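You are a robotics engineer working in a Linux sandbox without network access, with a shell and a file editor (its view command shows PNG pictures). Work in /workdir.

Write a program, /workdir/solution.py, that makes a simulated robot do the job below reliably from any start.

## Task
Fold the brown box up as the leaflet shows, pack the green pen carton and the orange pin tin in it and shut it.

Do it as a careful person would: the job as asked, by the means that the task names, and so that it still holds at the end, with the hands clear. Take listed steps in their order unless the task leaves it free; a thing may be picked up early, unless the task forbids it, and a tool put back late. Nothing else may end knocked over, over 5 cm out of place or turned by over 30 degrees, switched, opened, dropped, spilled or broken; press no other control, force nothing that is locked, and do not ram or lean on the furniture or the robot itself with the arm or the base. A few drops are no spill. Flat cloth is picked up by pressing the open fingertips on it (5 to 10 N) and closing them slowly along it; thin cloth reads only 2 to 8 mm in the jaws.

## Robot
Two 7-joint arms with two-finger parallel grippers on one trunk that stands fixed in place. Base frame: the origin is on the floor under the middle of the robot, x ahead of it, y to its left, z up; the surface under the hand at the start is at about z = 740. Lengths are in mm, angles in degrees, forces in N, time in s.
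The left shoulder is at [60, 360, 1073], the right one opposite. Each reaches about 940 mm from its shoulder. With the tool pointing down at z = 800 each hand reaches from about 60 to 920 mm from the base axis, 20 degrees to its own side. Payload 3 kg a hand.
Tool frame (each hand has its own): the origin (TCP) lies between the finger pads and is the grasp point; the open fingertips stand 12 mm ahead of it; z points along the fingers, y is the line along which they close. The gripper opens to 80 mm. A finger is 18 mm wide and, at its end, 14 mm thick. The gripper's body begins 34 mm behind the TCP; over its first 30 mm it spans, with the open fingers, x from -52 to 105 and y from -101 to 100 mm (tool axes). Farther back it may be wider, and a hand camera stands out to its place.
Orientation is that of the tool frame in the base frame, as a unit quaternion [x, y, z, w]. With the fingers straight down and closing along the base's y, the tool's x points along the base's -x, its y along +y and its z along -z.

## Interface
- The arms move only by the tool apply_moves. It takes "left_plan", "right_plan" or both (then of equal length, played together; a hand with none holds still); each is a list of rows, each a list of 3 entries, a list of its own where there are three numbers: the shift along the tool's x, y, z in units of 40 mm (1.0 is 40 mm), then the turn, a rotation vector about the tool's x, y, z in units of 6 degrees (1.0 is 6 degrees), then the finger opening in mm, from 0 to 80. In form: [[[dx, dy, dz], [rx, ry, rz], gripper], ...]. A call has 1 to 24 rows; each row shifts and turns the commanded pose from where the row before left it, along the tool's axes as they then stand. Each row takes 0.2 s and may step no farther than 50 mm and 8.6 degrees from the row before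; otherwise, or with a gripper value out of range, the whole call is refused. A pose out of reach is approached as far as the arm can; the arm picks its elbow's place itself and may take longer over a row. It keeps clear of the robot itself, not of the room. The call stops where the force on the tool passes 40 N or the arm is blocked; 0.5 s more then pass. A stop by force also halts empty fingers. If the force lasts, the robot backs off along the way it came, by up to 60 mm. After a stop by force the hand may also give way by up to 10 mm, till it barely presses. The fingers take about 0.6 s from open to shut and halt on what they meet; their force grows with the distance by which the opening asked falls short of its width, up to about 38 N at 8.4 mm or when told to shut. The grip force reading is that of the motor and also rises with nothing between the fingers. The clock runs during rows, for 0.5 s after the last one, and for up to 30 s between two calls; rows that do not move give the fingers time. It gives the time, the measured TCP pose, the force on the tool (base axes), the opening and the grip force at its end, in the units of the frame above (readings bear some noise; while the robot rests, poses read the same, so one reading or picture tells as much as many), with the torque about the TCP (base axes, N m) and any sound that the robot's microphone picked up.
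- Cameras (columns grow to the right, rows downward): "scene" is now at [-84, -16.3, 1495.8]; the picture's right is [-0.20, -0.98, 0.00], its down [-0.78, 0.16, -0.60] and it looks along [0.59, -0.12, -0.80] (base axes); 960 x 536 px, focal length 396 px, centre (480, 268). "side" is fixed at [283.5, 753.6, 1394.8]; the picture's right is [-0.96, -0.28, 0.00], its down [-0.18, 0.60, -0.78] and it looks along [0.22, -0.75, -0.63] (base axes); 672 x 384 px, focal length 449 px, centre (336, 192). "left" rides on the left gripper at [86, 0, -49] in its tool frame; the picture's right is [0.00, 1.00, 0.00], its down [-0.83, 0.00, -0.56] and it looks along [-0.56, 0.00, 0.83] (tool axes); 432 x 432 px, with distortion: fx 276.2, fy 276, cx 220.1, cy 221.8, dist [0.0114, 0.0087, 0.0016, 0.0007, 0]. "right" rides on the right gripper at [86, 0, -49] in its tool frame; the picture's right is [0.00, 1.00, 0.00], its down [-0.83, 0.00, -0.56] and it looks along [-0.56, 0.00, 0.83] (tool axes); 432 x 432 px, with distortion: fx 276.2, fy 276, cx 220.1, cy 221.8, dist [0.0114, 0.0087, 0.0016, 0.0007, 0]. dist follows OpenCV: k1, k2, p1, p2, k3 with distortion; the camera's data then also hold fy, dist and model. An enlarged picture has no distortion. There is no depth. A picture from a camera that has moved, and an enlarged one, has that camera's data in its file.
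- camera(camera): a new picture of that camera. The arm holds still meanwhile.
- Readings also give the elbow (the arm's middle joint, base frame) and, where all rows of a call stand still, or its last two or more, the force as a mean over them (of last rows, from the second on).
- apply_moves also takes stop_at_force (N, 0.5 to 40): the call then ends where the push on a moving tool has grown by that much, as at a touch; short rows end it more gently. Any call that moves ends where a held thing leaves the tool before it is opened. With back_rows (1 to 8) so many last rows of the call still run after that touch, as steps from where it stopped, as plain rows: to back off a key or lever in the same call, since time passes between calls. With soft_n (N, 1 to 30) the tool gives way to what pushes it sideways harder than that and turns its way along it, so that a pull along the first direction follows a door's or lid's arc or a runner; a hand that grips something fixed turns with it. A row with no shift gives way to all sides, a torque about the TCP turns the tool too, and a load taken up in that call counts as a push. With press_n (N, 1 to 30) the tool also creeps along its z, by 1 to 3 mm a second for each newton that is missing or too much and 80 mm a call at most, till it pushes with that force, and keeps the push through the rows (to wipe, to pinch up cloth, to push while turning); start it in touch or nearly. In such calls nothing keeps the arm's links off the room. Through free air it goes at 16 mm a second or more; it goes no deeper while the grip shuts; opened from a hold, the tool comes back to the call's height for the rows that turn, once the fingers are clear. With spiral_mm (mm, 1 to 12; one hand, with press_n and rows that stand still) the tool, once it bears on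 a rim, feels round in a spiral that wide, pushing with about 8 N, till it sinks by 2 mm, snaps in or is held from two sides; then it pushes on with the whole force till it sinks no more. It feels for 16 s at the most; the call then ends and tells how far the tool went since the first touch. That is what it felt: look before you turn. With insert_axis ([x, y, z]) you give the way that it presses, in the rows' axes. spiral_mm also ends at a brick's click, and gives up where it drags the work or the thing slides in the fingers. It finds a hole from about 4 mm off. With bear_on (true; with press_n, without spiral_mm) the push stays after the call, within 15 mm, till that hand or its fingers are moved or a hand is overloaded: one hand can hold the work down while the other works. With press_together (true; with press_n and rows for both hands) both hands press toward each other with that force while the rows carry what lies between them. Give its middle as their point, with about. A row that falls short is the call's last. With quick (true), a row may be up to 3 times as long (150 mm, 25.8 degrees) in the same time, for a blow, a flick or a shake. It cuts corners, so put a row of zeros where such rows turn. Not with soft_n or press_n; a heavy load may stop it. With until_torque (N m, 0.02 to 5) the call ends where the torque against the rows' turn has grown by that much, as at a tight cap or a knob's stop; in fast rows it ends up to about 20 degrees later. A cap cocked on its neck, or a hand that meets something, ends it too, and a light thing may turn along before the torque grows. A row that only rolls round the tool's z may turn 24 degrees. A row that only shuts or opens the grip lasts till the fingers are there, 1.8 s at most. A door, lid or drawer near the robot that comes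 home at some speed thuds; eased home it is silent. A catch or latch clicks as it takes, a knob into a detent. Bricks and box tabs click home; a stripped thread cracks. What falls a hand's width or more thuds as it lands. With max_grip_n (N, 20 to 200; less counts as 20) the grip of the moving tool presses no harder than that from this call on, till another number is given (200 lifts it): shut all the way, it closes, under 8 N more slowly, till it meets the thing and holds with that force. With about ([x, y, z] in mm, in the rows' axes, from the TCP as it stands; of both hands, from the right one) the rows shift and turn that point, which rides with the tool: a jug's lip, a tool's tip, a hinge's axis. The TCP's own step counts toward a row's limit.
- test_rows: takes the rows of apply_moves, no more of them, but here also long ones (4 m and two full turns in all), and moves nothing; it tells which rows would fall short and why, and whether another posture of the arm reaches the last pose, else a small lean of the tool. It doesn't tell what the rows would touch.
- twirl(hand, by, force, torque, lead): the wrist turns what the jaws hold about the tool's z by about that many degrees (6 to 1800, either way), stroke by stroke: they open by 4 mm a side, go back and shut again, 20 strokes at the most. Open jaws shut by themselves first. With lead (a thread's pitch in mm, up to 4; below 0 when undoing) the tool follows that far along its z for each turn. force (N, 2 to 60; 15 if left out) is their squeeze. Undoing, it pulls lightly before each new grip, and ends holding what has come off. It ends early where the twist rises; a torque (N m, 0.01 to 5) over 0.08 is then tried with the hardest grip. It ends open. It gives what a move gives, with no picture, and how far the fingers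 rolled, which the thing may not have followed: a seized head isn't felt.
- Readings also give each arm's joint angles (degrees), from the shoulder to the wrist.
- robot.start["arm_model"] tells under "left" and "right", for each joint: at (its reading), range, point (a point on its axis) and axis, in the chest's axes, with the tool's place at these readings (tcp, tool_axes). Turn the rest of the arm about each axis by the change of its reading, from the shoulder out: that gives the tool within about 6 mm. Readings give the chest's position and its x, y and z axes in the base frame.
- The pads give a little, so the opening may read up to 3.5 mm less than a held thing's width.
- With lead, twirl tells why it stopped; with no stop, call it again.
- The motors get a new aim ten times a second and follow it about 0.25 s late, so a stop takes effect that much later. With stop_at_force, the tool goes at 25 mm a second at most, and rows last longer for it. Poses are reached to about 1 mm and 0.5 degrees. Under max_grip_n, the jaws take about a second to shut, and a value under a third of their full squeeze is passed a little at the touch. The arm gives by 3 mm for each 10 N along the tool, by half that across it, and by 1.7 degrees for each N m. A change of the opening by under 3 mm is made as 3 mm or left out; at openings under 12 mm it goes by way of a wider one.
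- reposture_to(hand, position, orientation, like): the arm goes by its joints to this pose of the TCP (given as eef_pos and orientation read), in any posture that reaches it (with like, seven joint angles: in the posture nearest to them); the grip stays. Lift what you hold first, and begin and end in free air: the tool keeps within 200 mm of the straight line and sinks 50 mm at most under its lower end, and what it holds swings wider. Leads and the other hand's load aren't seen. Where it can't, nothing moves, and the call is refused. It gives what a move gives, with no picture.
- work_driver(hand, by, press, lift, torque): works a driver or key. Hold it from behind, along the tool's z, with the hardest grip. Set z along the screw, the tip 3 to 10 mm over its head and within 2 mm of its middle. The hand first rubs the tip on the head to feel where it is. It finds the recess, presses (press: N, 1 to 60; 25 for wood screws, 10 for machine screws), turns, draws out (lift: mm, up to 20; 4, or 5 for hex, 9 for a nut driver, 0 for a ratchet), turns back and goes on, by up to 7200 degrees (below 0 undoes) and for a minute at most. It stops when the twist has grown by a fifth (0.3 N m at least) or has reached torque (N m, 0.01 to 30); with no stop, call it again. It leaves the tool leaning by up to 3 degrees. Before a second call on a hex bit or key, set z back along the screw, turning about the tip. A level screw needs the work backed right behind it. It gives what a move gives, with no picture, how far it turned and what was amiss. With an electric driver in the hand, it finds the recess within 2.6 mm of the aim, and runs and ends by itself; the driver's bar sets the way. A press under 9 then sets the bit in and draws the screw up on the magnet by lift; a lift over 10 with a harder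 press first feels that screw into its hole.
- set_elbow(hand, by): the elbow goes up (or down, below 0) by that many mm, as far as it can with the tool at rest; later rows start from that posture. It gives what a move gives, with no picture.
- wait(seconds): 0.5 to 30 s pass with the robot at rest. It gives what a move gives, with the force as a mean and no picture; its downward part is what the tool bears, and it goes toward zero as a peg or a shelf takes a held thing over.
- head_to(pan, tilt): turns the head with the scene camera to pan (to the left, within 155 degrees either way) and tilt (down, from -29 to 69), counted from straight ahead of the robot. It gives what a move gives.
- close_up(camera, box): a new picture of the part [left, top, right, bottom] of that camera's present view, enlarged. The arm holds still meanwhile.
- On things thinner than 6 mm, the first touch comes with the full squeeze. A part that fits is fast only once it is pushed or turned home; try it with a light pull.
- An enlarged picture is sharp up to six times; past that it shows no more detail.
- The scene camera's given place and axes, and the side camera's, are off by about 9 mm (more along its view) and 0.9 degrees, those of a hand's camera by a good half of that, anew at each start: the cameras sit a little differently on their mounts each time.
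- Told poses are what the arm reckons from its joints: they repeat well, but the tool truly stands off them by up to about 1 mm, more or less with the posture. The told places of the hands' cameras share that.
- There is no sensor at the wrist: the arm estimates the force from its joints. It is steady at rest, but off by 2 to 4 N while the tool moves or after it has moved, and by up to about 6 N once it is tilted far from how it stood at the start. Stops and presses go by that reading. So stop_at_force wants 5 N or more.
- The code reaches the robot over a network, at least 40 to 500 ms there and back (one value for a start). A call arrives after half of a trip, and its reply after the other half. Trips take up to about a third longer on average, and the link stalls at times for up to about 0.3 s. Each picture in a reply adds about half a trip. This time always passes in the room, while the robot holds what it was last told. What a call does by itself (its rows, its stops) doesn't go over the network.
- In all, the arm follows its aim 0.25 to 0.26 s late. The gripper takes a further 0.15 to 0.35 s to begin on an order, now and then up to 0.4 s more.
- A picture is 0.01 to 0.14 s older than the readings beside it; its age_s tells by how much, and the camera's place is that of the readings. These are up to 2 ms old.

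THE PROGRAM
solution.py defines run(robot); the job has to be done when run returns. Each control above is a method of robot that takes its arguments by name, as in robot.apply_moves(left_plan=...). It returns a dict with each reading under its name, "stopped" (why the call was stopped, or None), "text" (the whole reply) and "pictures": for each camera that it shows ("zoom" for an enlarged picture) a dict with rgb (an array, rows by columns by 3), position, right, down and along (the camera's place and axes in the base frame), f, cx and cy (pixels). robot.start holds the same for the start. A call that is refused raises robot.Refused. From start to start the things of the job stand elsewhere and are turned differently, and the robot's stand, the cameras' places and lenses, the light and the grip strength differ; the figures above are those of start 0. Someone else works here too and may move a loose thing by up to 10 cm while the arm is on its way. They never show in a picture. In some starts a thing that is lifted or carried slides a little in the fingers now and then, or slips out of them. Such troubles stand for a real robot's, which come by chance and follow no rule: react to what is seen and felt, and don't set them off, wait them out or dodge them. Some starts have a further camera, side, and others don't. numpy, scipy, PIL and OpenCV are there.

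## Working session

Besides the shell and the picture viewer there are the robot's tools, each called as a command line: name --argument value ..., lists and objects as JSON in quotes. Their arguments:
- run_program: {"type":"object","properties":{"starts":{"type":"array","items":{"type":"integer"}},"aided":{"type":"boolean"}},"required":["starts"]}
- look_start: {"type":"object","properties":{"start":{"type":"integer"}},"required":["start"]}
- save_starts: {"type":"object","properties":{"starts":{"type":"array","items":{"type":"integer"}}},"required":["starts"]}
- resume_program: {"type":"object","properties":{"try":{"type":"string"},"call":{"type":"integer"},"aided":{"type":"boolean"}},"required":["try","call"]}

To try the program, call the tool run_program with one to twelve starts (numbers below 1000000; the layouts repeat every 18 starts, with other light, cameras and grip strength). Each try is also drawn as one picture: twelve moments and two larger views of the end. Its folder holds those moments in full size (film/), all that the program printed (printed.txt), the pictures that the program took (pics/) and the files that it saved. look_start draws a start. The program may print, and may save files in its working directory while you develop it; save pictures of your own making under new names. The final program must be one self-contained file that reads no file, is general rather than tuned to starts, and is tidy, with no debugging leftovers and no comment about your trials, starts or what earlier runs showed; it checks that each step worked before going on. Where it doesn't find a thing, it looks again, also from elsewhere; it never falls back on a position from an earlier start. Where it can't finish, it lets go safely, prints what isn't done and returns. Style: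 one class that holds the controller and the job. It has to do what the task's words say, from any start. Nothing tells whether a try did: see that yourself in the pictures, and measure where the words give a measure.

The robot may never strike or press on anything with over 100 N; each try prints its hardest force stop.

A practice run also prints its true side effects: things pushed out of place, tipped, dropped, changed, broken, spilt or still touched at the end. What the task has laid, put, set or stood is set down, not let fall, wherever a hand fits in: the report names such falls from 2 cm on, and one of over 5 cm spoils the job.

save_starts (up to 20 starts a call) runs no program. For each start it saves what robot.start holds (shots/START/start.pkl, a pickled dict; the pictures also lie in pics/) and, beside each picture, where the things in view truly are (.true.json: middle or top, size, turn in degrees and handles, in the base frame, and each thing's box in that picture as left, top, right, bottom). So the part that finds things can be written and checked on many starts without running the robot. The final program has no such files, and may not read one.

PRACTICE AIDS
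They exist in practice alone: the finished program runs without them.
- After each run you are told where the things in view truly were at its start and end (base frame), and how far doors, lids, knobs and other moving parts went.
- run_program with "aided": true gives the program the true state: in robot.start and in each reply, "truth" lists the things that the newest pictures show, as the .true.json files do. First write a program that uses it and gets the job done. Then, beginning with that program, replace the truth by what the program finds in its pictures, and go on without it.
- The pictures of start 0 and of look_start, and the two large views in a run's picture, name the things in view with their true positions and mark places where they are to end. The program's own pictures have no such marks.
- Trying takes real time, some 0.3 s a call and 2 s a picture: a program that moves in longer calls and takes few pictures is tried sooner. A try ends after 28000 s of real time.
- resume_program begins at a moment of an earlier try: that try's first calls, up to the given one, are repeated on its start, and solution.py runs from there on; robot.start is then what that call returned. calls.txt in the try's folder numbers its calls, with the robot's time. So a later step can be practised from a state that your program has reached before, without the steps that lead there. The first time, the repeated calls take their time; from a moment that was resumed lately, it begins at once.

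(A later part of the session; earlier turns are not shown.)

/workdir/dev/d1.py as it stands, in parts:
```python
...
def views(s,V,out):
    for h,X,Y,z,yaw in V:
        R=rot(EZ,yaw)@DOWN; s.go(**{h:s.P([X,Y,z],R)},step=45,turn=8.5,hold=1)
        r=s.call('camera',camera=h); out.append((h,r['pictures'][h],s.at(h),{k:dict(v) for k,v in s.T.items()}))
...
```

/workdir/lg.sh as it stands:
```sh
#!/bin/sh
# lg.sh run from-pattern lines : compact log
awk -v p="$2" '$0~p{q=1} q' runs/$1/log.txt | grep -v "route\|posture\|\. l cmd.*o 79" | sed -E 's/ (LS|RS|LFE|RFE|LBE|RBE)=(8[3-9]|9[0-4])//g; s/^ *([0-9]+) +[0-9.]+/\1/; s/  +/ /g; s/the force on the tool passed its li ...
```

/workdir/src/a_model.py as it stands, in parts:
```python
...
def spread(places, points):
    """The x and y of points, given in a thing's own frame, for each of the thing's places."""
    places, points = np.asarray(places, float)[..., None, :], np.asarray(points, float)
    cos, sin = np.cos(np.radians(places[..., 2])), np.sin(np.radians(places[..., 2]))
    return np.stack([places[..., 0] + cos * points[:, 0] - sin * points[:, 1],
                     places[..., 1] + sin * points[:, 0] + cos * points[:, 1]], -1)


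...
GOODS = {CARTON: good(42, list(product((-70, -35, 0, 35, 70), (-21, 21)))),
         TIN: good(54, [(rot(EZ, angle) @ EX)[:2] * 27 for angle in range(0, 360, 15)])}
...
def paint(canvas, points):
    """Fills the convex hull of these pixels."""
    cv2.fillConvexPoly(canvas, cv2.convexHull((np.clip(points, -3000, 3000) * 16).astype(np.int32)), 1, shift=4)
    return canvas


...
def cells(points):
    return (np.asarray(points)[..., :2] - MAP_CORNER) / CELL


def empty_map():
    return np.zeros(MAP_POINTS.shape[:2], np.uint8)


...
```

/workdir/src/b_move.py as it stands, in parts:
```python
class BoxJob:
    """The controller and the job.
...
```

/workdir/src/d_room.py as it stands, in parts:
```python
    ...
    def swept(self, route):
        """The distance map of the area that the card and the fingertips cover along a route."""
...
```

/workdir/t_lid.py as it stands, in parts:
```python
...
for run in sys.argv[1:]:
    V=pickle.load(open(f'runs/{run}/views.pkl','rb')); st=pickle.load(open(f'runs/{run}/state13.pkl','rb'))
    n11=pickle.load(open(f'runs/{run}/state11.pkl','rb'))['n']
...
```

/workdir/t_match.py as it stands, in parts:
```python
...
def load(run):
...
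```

```bash
cd /workdir && ./lg.sh 069_start7 "==== 3" 40 170; echo; ./lg.sh 069_start1 "==== 10" 95 150 | grep -v "spot"
```

```text
77 ==== 3 folding the other side up
77 > put_aside orange pin tin
81 spot right tin [757.3 -25.4 41.7] True true [755.0, -26.0, 749.0] -172.0
83 spot right tin [757.1 -25.4 33.6] True true [755.0, -26.0, 749.0] -172.0
83 > drag [540. -20. 0.]
89 match left True est [579.2 238.8 1.1] LFE=-13 LBE=-12 | err [-0.1 0.6 0. ] 
89 > pinch left [-91.5 0. 30. ] 3.0
91 ~ [581. 238. 1. 0.]
93 ~ [544. -21. 1. 0.]
93 . l cmd [-135.8 -256.2 30. ] off [ 3.3 -2.4 0.9] a0.5 F [0. 0. 1.] o 2.6 g42 j [-13. 51. 56. 121. -65. 45. -4.]
94 ~ 
94 . l cmd [-91.5 -0. 30. ] off [ 3.4 -2.3 0.9] a0.5 F [0. 0. 1.] o 39.6 g0 j [-13. 51. 56. 121. -65. 45. -4.]
97 match left True est [543.8 -20.4 0.6] LFE=-14 LBE=-12 | err [0. 1. 0.] 
97 > put_aside orange pin tin
102 spot right tin [757.4 -25.4 131.9] True true [755.0, -26.0, 749.0] -172.0
102 > pick orange pin tin
105 > put orange pin tin [ 708. -204. -15.] 7.5
108 STOP row 5 (right hand): the force on the tool changed by as much as was a [[1.0, 2.0, 1.0], [-1.0, -0.0, 1.0]]
113 spot right tin [ 718.7 -203.7 113.6] False true [709.0, -207.0, 758.0] 115.0
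115 spot right tin [ 715. -204.7 20.1] False true [709.0, -207.0, 758.0] 115.0
117 spot right tin [ 715.5 -204.3 8.3] False true [709.0, -207.0, 758.0] 115.0
119 spot right tin [ 715.6 -204.5 -6.6] False true [709.0, -207.0, 758.0] 115.0
121 spot right tin [ 716.1 -203.8 -6.5] False true [709.0, -207.0, 758.0] 115.0
123 spot right tin [ 715.6 -204.4 179.1] False true [709.0, -207.0, 758.0] 115.0
125 spot right tin [ 715.7 -204.9 -5.5] False true [709.0, -207.0, 758.0] 115.0
127 spot right tin [ 715.3 -204.6 2.6] False true [709.0, -207.0, 758.0] 115.0
129 spot right tin [ 715.5 -204.6 9.4] False true [709.0, -207.0, 758.0] 115.0
131 spot right tin [ 715.6 -204.4 5.1] False true [709.0, -207.0, 758.0] 115.0
133 spot right tin [ 715.4 -204.7 20. ] False true [709.0, -207.0, 758.0] 115.0
133 > withdraw
139 mount {'scene': array([-3.4, -1. , 13.3, 0.4, -0.4, -0.2]), 'left': array([-3.5, -0.4, -7.7, 0.3, 0.3, -0.2]), 'right': array([ 1.1, -1.3, 1.6, 0.2, -0.1, 0.6])}

292 ==== 10 folding the back wall up
296 match right True est [ 490.3 -104.5 -1. ] FW=91 WT=90 IW=90 LF=62 LLW=97 RLW=98 | err [-0.4 -2.1 -0.6]
296 > pinch right [ 0. -78.5 17. ] 9.0
298 ~ [ 491. -104. -1. 0.]
302 match left True est [ 490.5 -102.8 -0.8] FW=92 WT=90 IW=90 LF=63 LLW=96 RLW=97 | err [-0.2 1.5 -0.2]
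305 ~ LF=80 
307 ~ L=12 LF=53 [ 491. -103. -1. 2.]
309 ~ L=2 LF=68 
310 ~ LF=62 [ 491. -104. -1. 0.]
313 ~ L=-1 
314 ~ LF=92 
315 ~ BW=90 L=18 LF=62 
317 ~ L=4 LF=85 
318 ~ LF=62 
319 ~ BW=22 
321 match left True est [ 490.5 -104.2 -0.8] FW=94 WT=90 IW=90 BW=25 LF=64 LLW=98 RLW=99 | err [-0.2 -0.1 -0.2] FW=90 L=4 RLW=96
323 => True est [ 490.5 -104.2 -0.8] FW=94 WT=90 IW=90 BW=25 LF=64 LLW=98 RLW=99 | err [-0.3 -0.4 -0.1] FW=90 L=4 RLW=96
323 ==== 11 packing the green pen carton
326 match right True est [ 490.4 -105.8 -1.4] FW=92 WT=90 IW=90 BW=25 LF=64 LLW=99 RLW=99 | err [-0.4 -2. -0.7] RLW=96 LLW=95
330 > pick green pen carton
333 > put green pen carton [np.float64(489.95950038244234), np.float64(-122.82808492917852), np.float64(-1.3685022625003505)] 13
341 => True est [ 490.4 -105.8 -1.4] FW=92 WT=90 IW=90 BW=25 LF=64 LLW=99 RLW=99 | err [-0.4 -2.2 -0.5] L=4 LLW=95
341 ==== 12 packing the orange pin tin
344 match right True est [ 490.7 -105.7 -1.3] FW=91 WT=90 IW=90 BW=25 LF=64 LLW=99 RLW=100 | err [-0.1 -2.1 -0.4] LLW=95 RLW=96
346 > pick orange pin tin
349 > put orange pin tin [np.float64(491.4532606283782), np.float64(-69.70992259948827), np.float64(88.74669804217466)] 13
357 => True est [ 490.7 -105.7 -1.3] FW=91 WT=90 IW=90 BW=25 LF=64 LLW=99 RLW=100 | err [-0.1 -2.1 -0.4] L=4 LLW=95
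357 ==== 13 shutting the lid
362 match left True est [ 490.7 -101.6 -0.8] FW=90 WT=90 IW=90 BW=17 L=13 LF=63 LLW=95 RLW=96 | err [-0.1 2. 0.1] L=4 BW=23
364 match right True est [ 490.8 -105.6 -1.2] FW=91 WT=90 IW=90 BW=17 L=12 LF=63 LLW=96 RLW=97 | err [ 0. -2. -0.3] L=4 BW=23
364 > hold right [ 0. -72.8 64.5] 60
367 . r cmd [ -0. -72.8 58.5] off [-0.1 0.1 4.8] a0.3 F [ 1. -1. 14.] o 60.3 g0
369 ~ LF=80 
371 ~ BW=89 L=12 LF=62 
372 ~ L=53 
374 ~ L=61 
374 . l cmd [-0. 49.4 63.8] off [ 0.4 -0.6 12.8] a1.0 F [-5. 3. 32.] o 77.1 g0
376 ~ LF=91 
376 . r cmd [ -0. -72.4 78.9] off [ 0.2 -2.9 -3.6] a0.5 F [ 3. -7. -9.] o 60.6 g1
377 ~ L=65 
377 . l cmd [-0. 49.4 53.6] off [ 2.8 0.4 13.8] a1.3 F [-3. 9. 31.] o 80.1 g1
377 . r cmd [ -0. -74.9 61.8] off [ 0.1 -2.3 -2.7] a0.4 F [ 2. -5. -8.] o 60.3 g0
378 ~ L=76 LF=50 
379 ~ L=86 LF=34 [ 491. -106. -1. 0.]
379 . l cmd [-0. 49.4 35.8] off [ 0.2 -1.2 5. ] a0.7 F [-3. 2. 13.] o 80.1 g1
381 ~ BW=85 L=67 LF=50 
382 ~ BW=52 L=51 
386 match right True est [ 491.4 -107.3 -1.8] FW=91 WT=90 IW=90 BW=55 L=45 LF=86 LLW=96 RLW=97 | err [ 0.1 -1.7 -0.8] LF=50 L=51
386 => False est [ 491.4 -107.3 -1.8] FW=91 WT=90 IW=90 BW=55 L=45 LF=86 LLW=96 RLW=97 | err [ 0.1 -1.7 -0.8] LF=50 L=51
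386 ==== 13 shutting the lid
391 match left True est [ 490.7 -105.1 -1.3] FW=91 WT=90 IW=90 BW=51 L=53 LF=86 LLW=96 RLW=97 | err [-0.7 0.5 -0.3] LF=50
393 match right True est [ 491.3 -107.5 -1.7] FW=91 WT=90 IW=90 BW=50 L=52 LF=86 LLW=96 RLW=97 | err [-0.1 -1.9 -0.7] LF=50
393 > hold right [ 0. -72.8 64.5] 60
396 . r cmd [ -0. -72.8 58.6] off [0.2 0.4 4.7] a0.2 F [-0. -2. 14.] o 60.0 g0
399 ~ BW=54 
400 STOP row 10 (left hand): LIMIT at 47 N (t [[0.0, 1.0, -1.0], [3.0, -0.0, -1.0]]
400 > withdraw
401 ~ BW=58 L=61 [ 496. -120. -4. 0.]
402 ~ 
406 ~ BW=52 L=52 
412 ==== 13 shutting the lid
416 match left True est [ 495.6 -119.5 -4.4] FW=91 WT=90 IW=90 BW=49 L=58 LF=86 LLW=97 RLW=97 | err [-0.5 0.8 -0.3] L=52 LF=52
420 match right True est [ 495.8 -122.2 -4.9] FW=91 WT=90 IW=90 BW=48 L=56 LF=86 LLW=97 RLW=97 | err [-0.1 -1.8 -0.8] LF=52 L=52
420 > hold right [ 0. -72.8 64.5] 60
423 . r cmd [ -0. -72.8 58.3] off [-0.6 -0.1 4.9] a0.3 F [ 1. 0. 15.] o 59.7 g0
427 STOP row 8 (left hand): LIMIT at 40 N (th [[-0.0, 4.0, 5.0], [2.0, -1.0, 4.0]]
427 > withdraw
428 ~ L=64 LF=58 [ 498. -125. -5. 0.]
429 ~ LBE=101 RBE=100 
433 ~ L=51 
436 ~ 
436 . l cmd [-151.6 651.7 307.7] off [-1.3 -0.8 3.8] a0.3 F [ 0. -1. -1.] o 80.1 g0 j [-136. 62. 122. 144. -50. 84. -31.]
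438 ==== 13 shutting the lid
439 ~ 
442 match left True est [ 497.3 -125.2 -4.7] FW=91 WT=90 IW=90 BW=51 L=53 LF=86 LLW=97 RLW=98 | err [-0.8 0.1 0. ] LF=58
446 match right True est [ 497.4 -127.6 -5.5] FW=91 WT=90 IW=90 BW=50 L=52 LF=86 LLW=97 RLW=97 | err [-0.6 -2.2 -0.7] LF=58
446 > hold right [ 0. -72.8 64.5] 60
449 . r cmd [ 0. -72.8 58.5] off [0.1 0.1 4.6] a0.2 F [ 2. 2. 16.] o 60.3 g0
453 STOP row 10 (left hand): LIMIT at 48 N (t [[-0.0, 4.0, 3.0], [2.0, 0.0, 4.0]]
453 > withdraw
454 ~ BW=55 L=64 [ 499. -132. -6. 0.]
455 ~ LBE=102 RBE=101 
459 ~ BW=51 L=51 
462 ~ 
462 . l cmd [-160.8 655.3 307.7] off [-2.3 -2.6 7.2] a0.8 F [ 0. -0. 0.] o 80.1 g0 j [-135. 64. 122. 144. -51. 86. -30.]
464 ==== 13 shutting the lid
465 ~ 
468 match left True est [ 498.2 -131.7 -6.4] FW=91 WT=90 IW=90 BW=51 L=53 LF=86 LLW=97 RLW=97 | err [-0.8 0.3 -0.1] LF=59
472 match right True est [ 498.9 -134. -6.8] FW=91 WT=90 IW=90 BW=50 L=52 LF=86 LLW=97 RLW=97 | err [-0.1 -2. -0.5] LF=59
472 > hold right [ 0. -72.8 64.5] 60
```

```bash
cd /workdir && cat > vw.py <<'EOF'
import pickle,cv2,numpy as np,sys
ims=[]
for spec in sys.argv[1:]:
    run,ns=spec.split(':'); V=pickle.load(open(f'runs/{run}/views.pkl','rb'))
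    for n in map(int,ns.split(',')):
        v=min(V,key=lambda v:abs(v[0]-n)); im=v[2]['rgb'][...,::-1].copy(); im=cv2.resize(im,(im.shape[1]*360//im.shape[0],360),interpolation=cv2.INTER_AREA); cv2.putText(im,'%s:%d'%(run[4:],v[0]),(3,14),0,.5,(0,255,255)); ims.append(im)
rows=[[]]
for im in ims:
    if sum(i.shape[1] for i in rows[-1])+im.shape[1]>1450: rows.append([])
    rows[-1].append(im)
rows=[np.hstack(r) for r in rows]; W=max(r.shape[1] for r in rows)
cv2.imwrite('m0.png',np.vstack([np.pad(r,((0,0),(0,W-r.shape[1]),(0,0))) for r in rows]))
EOF
python vw.py 069_start7:113,133 069_start1:361,386
```

```text
(no output)
```

View /workdir/m0.png

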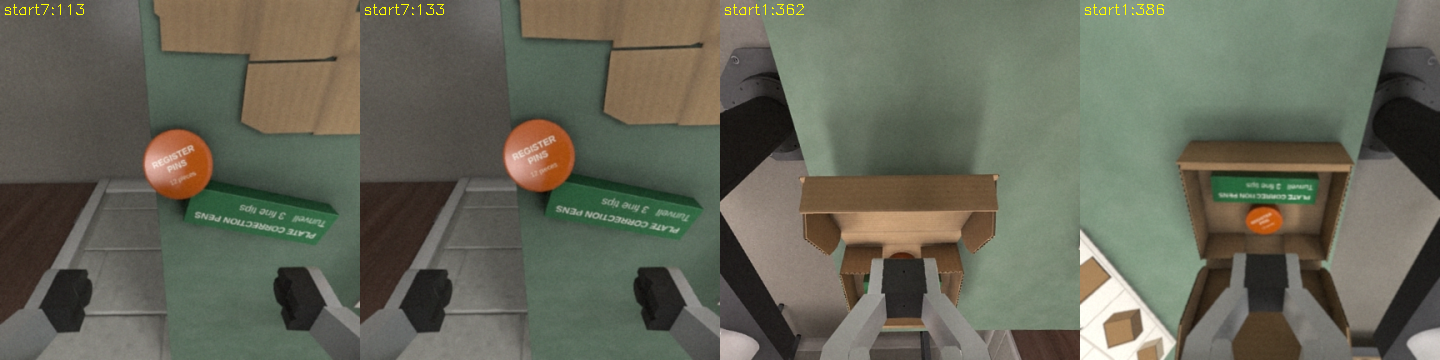

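```bash
cd /workdir && grep "route\|spot\|> put\|> drag" runs/069_start7/log.txt | head -24 | cut -c1-190; python vw.py 069_start7:24; cat > /tmp/t.py <<'EOF'
from t_match import *
st=pickle.load(open('runs/069_start7/state3.pkl','rb')); j=BoxJob(Fake0); j.__dict__.update({k:v for k,v in st.items()})
j.place=np.array([543.8,-20.4,.6]); print(j.goods)
route=j.route([('right','right'),'front']); print(route)
area=j.swept(route)
im=np.zeros(area.shape+(3,),np.uint8); im[j.support>0]=(80,120,80); im[j.clear<0]=(0,0,255); im[area<0]//=2; im[area<0]+=60
for n,p in j.goods.items(): im[paint(empty_map(),cells(spread(p,GOODS[n].outline)))>0]=(0,255,255)
im=cv2.resize(im.transpose(1,0,2)[::-1,::-1],None,fx=1.16,fy=1.16); m=cv2.imread('m0.png'); cv2.imwrite('m0.png',np.hstack([m,cv2.resize(im,(545,360))]))
EOF
PYTHONPATH=. python /tmp/t.py
```

```text
  25   40.6 spot scene ton [ 521.7 -147.9  128.5] True true [522.0, -152.0, 749.0] -51.0
  25   40.6 spot scene tin [551.3 -36.8  12.1] True true [551.0, -39.0, 749.0] 173.0
  25   40.6 route [575. 239.  -0.] LSR5 [540. -20.   0.] RSR31 F40 BE54 LF93 LLW33 [500. -20.   0.] RLW32 L46
  25   40.6 > put_aside green pen carton
  29   48.2   spot right ton [ 523.8 -151.2  129.1] True true [522.0, -152.0, 749.0] -51.0
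  32   56.9   > put green pen carton [ 768. -132.   75.] 7.5
  40   68.9   spot right ton [ 767.9 -131.1   75.4] True true [767.0, -132.0, 749.0] -105.0
  40   68.9 > put_aside orange pin tin
  42   71.2   spot right tin [553.1 -38.6  31.2] True true [551.0, -39.0, 749.0] 173.0
  45   77.5   > put orange pin tin [756. -24.  60.] 7.5
  53   89.1   spot right tin [757.3 -25.7 144.5] True true [755.0, -26.0, 749.0] -172.0
  77  141.2 route [540. -20.   0.] RSR31 F40 BE54 LF93 LLW33 [500. -20.   0.] RLW32 L46
  77  141.2 > put_aside orange pin tin
  81  150.7   spot right tin [757.3 -25.4  41.7] True true [755.0, -26.0, 749.0] -172.0
  83  152.0   spot right tin [757.1 -25.4  33.6] True true [755.0, -26.0, 749.0] -172.0
  83  152.0 > drag [540. -20.   0.]
  97  180.8 route [544. -20.   1.] RSR27 F39 BE51 LF91 LLW35 [500. -20.   0.] RLW32 L46
  97  180.8 > put_aside orange pin tin
 102  191.5   spot right tin [757.4 -25.4 131.9] True true [755.0, -26.0, 749.0] -172.0
 105  198.3   > put orange pin tin [ 708. -204.  -15.] 7.5
 113  209.5   spot right tin [ 718.7 -203.7  113.6] False true [709.0, -207.0, 758.0] 115.0
 115  210.8   spot right tin [ 715.  -204.7   20.1] False true [709.0, -207.0, 758.0] 115.0
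 117  212.1   spot right tin [ 715.5 -204.3    8.3] False true [709.0, -207.0, 758.0] 115.0
 119  213.3   spot right tin [ 715.6 -204.5   -6.6] False true [709.0, -207.0, 758.0] 115.0Traceback (most recent call last):
  File "/tmp/t.py", line 1, in <module>
    from t_match import *
  File "/workdir/t_match.py", line 1, in <module>
    import pickle,sys,re,glob,time,numpy as np,cv2
ModuleNotFoundError: No module named 'cv2'
```

View /workdir/m0.png

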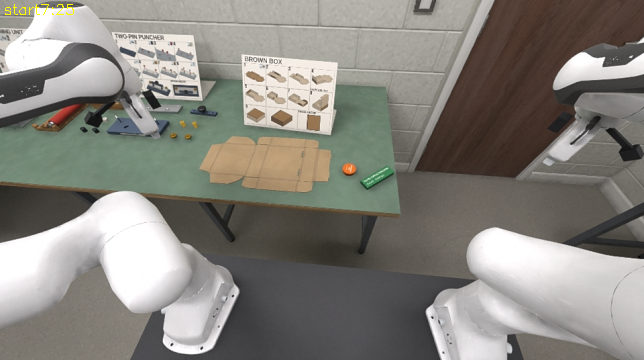

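```bash
cd /workdir; ls; wc -l src/*.py; cat b.sh; cat dev/conf.py; cat src/a_model.py
```

```text
__pycache__
b.sh
dev
ed.py
lg.sh
loc.py
m0.png
m1.png
m2.png
mk.sh
mont.py
pics
runs
shots
sim.py
sm.sh
solution.py
src
start0
t1.py
t2.py
t3.py
t4.py
t5.py
t6.py
t7.py
t8.py
t_arms.py
t_arms2.py
t_arms3.py
t_c1.py
t_c2.py
t_cal.py
t_cal2.py
t_cal3.py
t_col.py
t_f3.py
t_f4.py
t_fw.py
t_geo.py
t_guard.py
t_kin.py
t_lid.py
t_like.py
t_list.py
t_loc.py
t_m.py
t_match.py
t_plan.py
t_post.py
t_rect.py
t_roll.py
t_roll2.py
t_s1.py
t_seat.py
t_show.py
t_sides.py
t_tin.py
t_tmp.py
t_top.py
t_v2.py
t_vis.py
v1.py
vw.py
  296 src/a_model.py
  175 src/b_move.py
  251 src/c_see.py
  184 src/d_room.py
  393 src/e_fold.py
 1299 total
#!/bin/sh
# b.sh [dev files]: builds solution.py
cat src/a_model.py src/b_move.py src/c_see.py src/d_room.py src/e_fold.py "$@" > solution.py
python -m py_compile solution.py
VERBOSE=0; SAVE=1
"""Folds the brown box as its leaflet shows, packs the pen carton and the pin tin, and shuts it.

Lengths are in mm, angles in degrees. Work on the box is described in the box's own frame: the origin
is on the table under the middle of its floor, y runs from the front wall to the lid and z is up.
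A "place" is x, y and yaw on the table. A hand's position is that of the middle between its fingertips.
"""
import re
from contextlib import suppress
from itertools import product
from types import SimpleNamespace

import cv2
import numpy as np
from scipy.ndimage import distance_transform_edt, map_coordinates
from scipy.optimize import least_squares
from scipy.spatial.transform import Rotation

EX, EY, EZ = np.eye(3)
TABLE = 740.0


# ---------------------------------------------------------------- geometry

def rot(axis, angle):
    return cv2.Rodrigues(np.radians(angle) * np.asarray(axis, float))[0]


def pose(position, turn=np.eye(3)):
    result = np.eye(4)
    result[:3, :3], result[:3, 3] = turn, position
    return result


def frame(place, height=0.0):
    return pose([place[0], place[1], TABLE + height], rot(EZ, place[2]))


def carried(transform, points):
    return np.asarray(points, float) @ transform[:3, :3].T + transform[:3, 3]


def spread(places, points):
    """The x and y of points, given in a thing's own frame, for each of the thing's places."""
    places, points = np.asarray(places, float)[..., None, :], np.asarray(points, float)
    cos, sin = np.cos(np.radians(places[..., 2])), np.sin(np.radians(places[..., 2]))
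    return np.stack([places[..., 0] + cos * points[:, 0] - sin * points[:, 1],
                     places[..., 1] + sin * points[:, 0] + cos * points[:, 1]], -1)


def shifted(a, b):
    """How far a place is from another, with a degree counting as 2 mm."""
    return np.linalg.norm((np.asarray(a) - b) * (1, 1, 2), axis=-1)


def apart(a, b):
    """The distance and the angle between two poses."""
    return (np.linalg.norm(a[:3, 3] - b[:3, 3]),
            np.degrees(Rotation.from_matrix(a[:3, :3].T @ b[:3, :3]).magnitude()))


def between(a, b, share):
    turn = Rotation.from_matrix(a[:3, :3].T @ b[:3, :3]).as_rotvec()
    return pose(a[:3, 3] + share * (b[:3, 3] - a[:3, 3]),
                a[:3, :3] @ Rotation.from_rotvec(share * turn).as_matrix())


def row(a, b, opening):
    """The row of apply_moves that leads from one pose of the tool to another."""
    shift = np.linalg.inv(a) @ b
    turn = Rotation.from_matrix(shift[:3, :3]).as_rotvec(degrees=True)
    return [(shift[:3, 3] / 40).tolist(), (turn / 6).tolist(), float(opening)]


def ray(angle):
    """The direction that rises by this angle from y toward z."""
    return rot(EX, angle) @ EY


# ---------------------------------------------------------------- the robot

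HANDS = ("left", "right")
OTHER = {"left": "right", "right": "left"}
OUTWARD = {"left": 1, "right": -1}
SHOULDER = {hand: np.array([60.0, 360.0 * OUTWARD[hand]]) for hand in HANDS}
REACH = (320, 765)          # from shoulder to wrist, seen from above
SHOULDER_ROOM = 245         # from a wrist to the other arm's shoulder
ELBOW_OUT = np.array([[-126, 40, 121, 160, -44, 53, 32], [-35, 49, 49, 80, -38, 68, 19]])
ELBOW_OUT_AT = (350, 720)   # how far straight ahead of the shoulder these two postures hold the tool
TIP = 12.3                  # from the TCP to the fingertips
PALM = 46.3                 # from the gripper's body to the fingertips
THICK, WIDE = 14.5, 17.5    # a fingertip, along and across the line of closing
ALONG = np.diag([-1.0, 1.0, -1.0])                                       # fingers close along y
ACROSS = {hand: rot(EZ, -90 * OUTWARD[hand]) @ ALONG for hand in HANDS}  # along x, camera outward
PARKED = {hand: pose([400, 540 * OUTWARD[hand], 1060], rot(EZ, -45 * OUTWARD[hand]) @ ALONG)
          for hand in HANDS}


def hand_hull(position, turn, opening):
    """The outermost points of the fingertips, the gripper's body and its camera."""
    points = [(x, y * (opening / 2 + THICK), 0) for x, y in product((-9, 9), (-1, 1))]
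    points += [(x, y, -46) for x, y in product((-30, 30), (-101, 101))] + [(-52, 0, -56), (105, 0, -60)]
    return carried(pose(position, turn), points)


# ---------------------------------------------------------------- the box and the goods

def band(half, y0, y1, half_at_end=None):
    end = half_at_end or half
    return [(-half, y0), (half, y0), (end, y1), (-end, y1)]


def panel(parent, hinge, axis, outline):
    """A piece of card that folds up about an axis; points along its rim are kept for finding it."""
    corners = np.array([(x, y, 0.0) for x, y in outline])
    hinge, axis = np.array([*hinge, 0.0]), np.array(axis, float)
    out, rim = np.cross(EZ, axis), []
    for a, b in zip(corners, np.roll(corners, -1, 0)):
        length = np.linalg.norm(b - a)
        along, count = (b - a) / length, max(1, int(length / 6))
        normal = np.cross(along, EZ) * np.sign(np.cross(along, EZ) @ (a - corners.mean(0)))
        rim += [(a + (b - a) * (i + 0.5) / count, along, normal) for i in range(count)]
    return SimpleNamespace(parent=parent, hinge=hinge, axis=axis, out=out, rim=np.array(rim),
                           length=((corners - hinge) @ out).max(),
                           solid=np.vstack([corners - CARD / 2 * EZ, corners + CARD / 2 * EZ]))


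CARD = 3.0
WALL = 55.1                 # from hinge to hinge
LID = 153.1
HALF_X, HALF_Y = 91.5, 81.5
WALL_TOP = np.array([0.0, -79.0, 58.3])
LID_HOLD = (np.array([0.0, 156.0, CARD + 2.1]), rot(EX, 14) @ ACROSS["right"], 70)
FRONT_GRIP = (np.array([0.0, -78.5, 17.0]), ALONG, 3 * CARD)
SIDES = {"left": -1, "right": 1}
ENDS = {"front": -1, "back": 1}
PANELS = {
    "floor": panel(None, (0, 0), EX, band(HALF_X, -HALF_Y, HALF_Y)),
    "front wall": panel("floor", (0, -HALF_Y), -EX, band(93, -HALF_Y, -136.6)),
    "wall top": panel("front wall", (0, -136.6), -EX, band(89, -136.6, -143.4)),
    "inner wall": panel("wall top", (0, -143.4), -EX, band(89, -143.4, -196.3, 86.3)),
    "back wall": panel("floor", (0, HALF_Y), EX, band(HALF_X, HALF_Y, 136.6)),
    "lid": panel("back wall", (0, 136.6), EX, band(87, 136.6, 289.7)),
    "lid flap": panel("lid", (0, 289.7), EX, band(82.3, 289.7, 335.5, 70.8)),
}
EAR = np.array([(94.5, 78.3), (144.8, 78.3), (144.8, 117.5), (135, 137.8), (94.5, 137.8)])
WING = np.array([(87, 141.5), (100, 145.3), (110.5, 154), (120, 166), (134.3, 193.5), (134.3, 263.4), (87, 282.5)])
for _side, _k in SIDES.items():
    PANELS[f"{_side} side"] = panel("floor", (_k * HALF_X, 0), -_k * EY, [
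        (_k * HALF_X, -78.3), (_k * 146.7, -78.3), (_k * 146.7, 78.3), (_k * HALF_X, 78.3)])
    PANELS[f"{_side} lid wing"] = panel("lid", (_k * 87, 232), -_k * EY, WING * (_k, 1))
    for _end, _m in ENDS.items():
        PANELS[f"{_side} {_end} ear"] = panel(f"{_side} side", (0, _m * 78.3), _m * EX, EAR * (_k, _m))


def hangs_on(name, names):
    return name is not None and (name in names or hangs_on(PANELS[name].parent, names))


def panel_frames(place, angles):
    frames = {"floor": frame(place, CARD / 2)}
    for name, angle in angles.items():
        part = PANELS[name]
        turn = rot(part.axis, angle)
        frames[name] = frames[part.parent] @ pose(part.hinge - turn @ part.hinge, turn)
    return frames


def good(width, outline):
    return SimpleNamespace(width=width, outline=np.array(outline, float),
                           solid=np.array([(x, y, z) for x, y in outline for z in (0, 18)], float))


CARTON, TIN = "green pen carton", "orange pin tin"
GOODS = {CARTON: good(42, list(product((-70, -35, 0, 35, 70), (-21, 21)))),
         TIN: good(54, [(rot(EZ, angle) @ EX)[:2] * 27 for angle in range(0, 360, 15)])}
GRASP_HEIGHT = 7.0


def station(outline, support, *stands):
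    """The room that a step takes: the card's outline, what must rest on the table, the hands' farthest stands."""
    hull = np.vstack([hand_hull(position, turn, opening) for _, position, turn, opening in stands])
    corners = np.array(outline, float)
    rim = np.vstack([np.linspace(a, b, 5)[:-1] for a, b in zip(corners, np.roll(corners, -1, 0))])
    return SimpleNamespace(points=np.vstack([np.c_[rim, np.zeros(len(rim))], hull]), outline=corners,
                           support=np.array(support),
                           wrists=[(hand, position - 220 * turn[:, 2]) for hand, position, turn, _ in stands])


FLAT = [(-88, -200), (88, -200), (147, -138), (147, 138), (135, 264), (71, 336),
        (-71, 336), (-135, 264), (-147, 138), (-147, -138)]
TRAY = [(-94, -84), (94, -84), (135, 190), (135, 264), (71, 336), (-71, 336), (-135, 264), (-135, 190)]
STATIONS = {
    **{(side, hand): station(FLAT, band(70, -110, 150), (OTHER[hand], (-60 * k, -95 * m, 3), ALONG, 80),
                             (hand, (135 * k, 0, 42), rot(EY, -12 * k) @ ACROSS[hand], 0),
                             *((hand, (170 * k, y * m, 0), ACROSS[hand], 0) for y in (0, 55)))
       for side, k in SIDES.items() for hand, m in OUTWARD.items()},
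    "front": station(FLAT, band(70, -170, 200), ("left", (0, 148, 3), ALONG, 80), ("right", (0, -245, 3), ALONG, 44),
                     *(("right", (99 * k, -152, 17), ACROSS["right"], 70) for k in SIDES.values())),
    "back ears": station(TRAY, band(80, -85, 85), ("right", WALL_TOP, ACROSS["right"], 80),
                         *(("left", (99 * k, 152, 17), ACROSS["left"], 70) for k in SIDES.values())),
    "lid flap": station(TRAY, band(70, -85, 200), ("right", *LID_HOLD),
                        ("left", (0, 356, 0), ALONG, 0)),
    **{f"{side} lid wing": station(TRAY, band(70, -85, 200), ("right", *LID_HOLD),
                                   ("left", (158 * k, 236, 0), ACROSS["left"], 0)) for side, k in SIDES.items()},
    "lid": station(TRAY, band(85, -82, 82), ("right", (0, -78, 28), ALONG, 40),
                   ("right", WALL_TOP, rot(EX, 45) @ ACROSS["right"], 60),
                   ("left", (0, 380, 50), rot(EX, -30) @ ALONG, 0), ("left", (0, 45, 60), ALONG, 80)),
}
ORDER = ["front", "back ears", "lid flap", "left lid wing", "right lid wing", "lid"]


# ---------------------------------------------------------------- pictures and the map of the table

def develop(camera, picture):
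    """A picture without distortion, sorted by how its colours differ from the table's green."""
    lens = np.array([[picture["f"], 0, picture["cx"]], [0, picture.get("fy", picture["f"]), picture["cy"]], [0, 0, 1]])
    rgb = picture["rgb"]
    if "dist" in picture:
        rgb = cv2.undistort(rgb, lens, np.asarray(picture["dist"], float))
    red, green, blue = np.log(cv2.GaussianBlur(rgb.astype(np.float32), (0, 0), 0.7) + 4).transpose(2, 0, 1)
    warm, cold, lit = red - green, blue - green, red > np.log(30)
    greenish = (warm < -0.06) & (warm > -0.33) & (cold < -0.03) & (green > np.log(70))
    warm -= np.median(np.append(warm[greenish], [-0.16] * 300))
    cold -= np.median(np.append(cold[greenish], [-0.14] * 300))
    tin = (warm > 0.58) & (cold < -0.38) & (red > np.log(55))
    card = (warm > 0.2) & (warm - cold > 0.3) & lit & ~tin
    table = (abs(warm) < 0.12) & (abs(cold) < 0.11) & lit
    carton = (warm < -0.22) & (cold < -0.05) & (green > np.log(35))
    axes = np.array([picture["right"], picture["down"], picture["along"]]).T
    return SimpleNamespace(camera=camera, lens=lens, pose=pose(picture["position"], axes), light=green,
                           brown=warm - cold / 2, card=card, table=table, masks={CARTON: carton, TIN: tin},
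                           vote=np.where(card, 1, np.where(table, -1, -0.25)).astype(np.float32))


def sample(image, pixels):
    return map_coordinates(image, [pixels[..., 1], pixels[..., 0]], order=1, mode="nearest", output=float)


def paint(canvas, points):
    """Fills the convex hull of these pixels."""
    cv2.fillConvexPoly(canvas, cv2.convexHull((np.clip(points, -3000, 3000) * 16).astype(np.int32)), 1, shift=4)
    return canvas


def card_edges(view, pixels, normals, reach):
    """How far out along each normal the card's edge lies, and where there is one within reach."""
    steps = np.arange(-reach - 3, reach + 3.1, 0.5)
    line = pixels[:, None] + steps[:, None] * normals[:, None]
    brown = sample(view.brown, line)
    plausible = (sample(view.card, line)[:, :-12] > 0.5) & (brown[:, :-12] - brown[:, 12:] > 0.17)
    fall = (brown[:, 4:-8] - brown[:, 8:-4]) * plausible * (1 - 0.3 * (steps[6:-6] / reach) ** 2)
    best = fall.argmax(1)
    window = np.take_along_axis(brown, best[:, None] + np.arange(13), 1)
    inner, outer = window[:, :2].mean(1, keepdims=True), window[:, -2:].mean(1, keepdims=True)
    share = np.clip((window - outer) / np.maximum(inner - outer, 0.05), 0, 1)
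    return steps[best] + (share.sum(1) - 0.5) / 2, fall.max(1) > 0.07


CELL = 3.0
MAP_CORNER = np.array([120.0, -560.0])
MAP_POINTS = MAP_CORNER + CELL * np.stack(np.meshgrid(np.arange(310), np.arange(470)), -1)
PLACES = np.array(list(product(range(270, 721, 10), range(-240, 361, 10), range(-30, 31, 6))), float)
NEARBY = np.array(list(product(range(-40, 41, 4), range(-40, 41, 4), np.arange(-6, 6.1, 1.5))))


def cells(points):
    return (np.asarray(points)[..., :2] - MAP_CORNER) / CELL


def empty_map():
    return np.zeros(MAP_POINTS.shape[:2], np.uint8)


def distance_to(mask):
    """For each cell of the map, the distance to the marked area; below zero within it."""
    mask = mask.astype(bool)
    return CELL * (distance_transform_edt(~mask) - distance_transform_edt(mask))


def least(distances, places, points):
    """For each place of a thing, the least value of a distance map at the thing's points."""
    return sample(distances, cells(spread(places, points))).min(-1)


def reach_margin(hand, wrists):
    distance = np.linalg.norm(wrists - SHOULDER[hand], axis=-1)
    across = np.linalg.norm(wrists - SHOULDER[OTHER[hand]], axis=-1)
    return np.min([distance - REACH[0], REACH[1] - distance, across - SHOULDER_ROOM], 0)


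def arm_margin(hand, wrists, points):
    """How well the other arm's wrist, at these points, keeps clear of the bulge at the end of this forearm."""
    back = SHOULDER[hand] - wrists
    length = np.linalg.norm(back, axis=-1, keepdims=True)
    inward = OUTWARD[hand] * back[..., ::-1] * (-1, 1)
    return np.linalg.norm(wrists + (111 * back + 0.2 * (length - 600) * inward) / length - points, axis=-1) - 106
```

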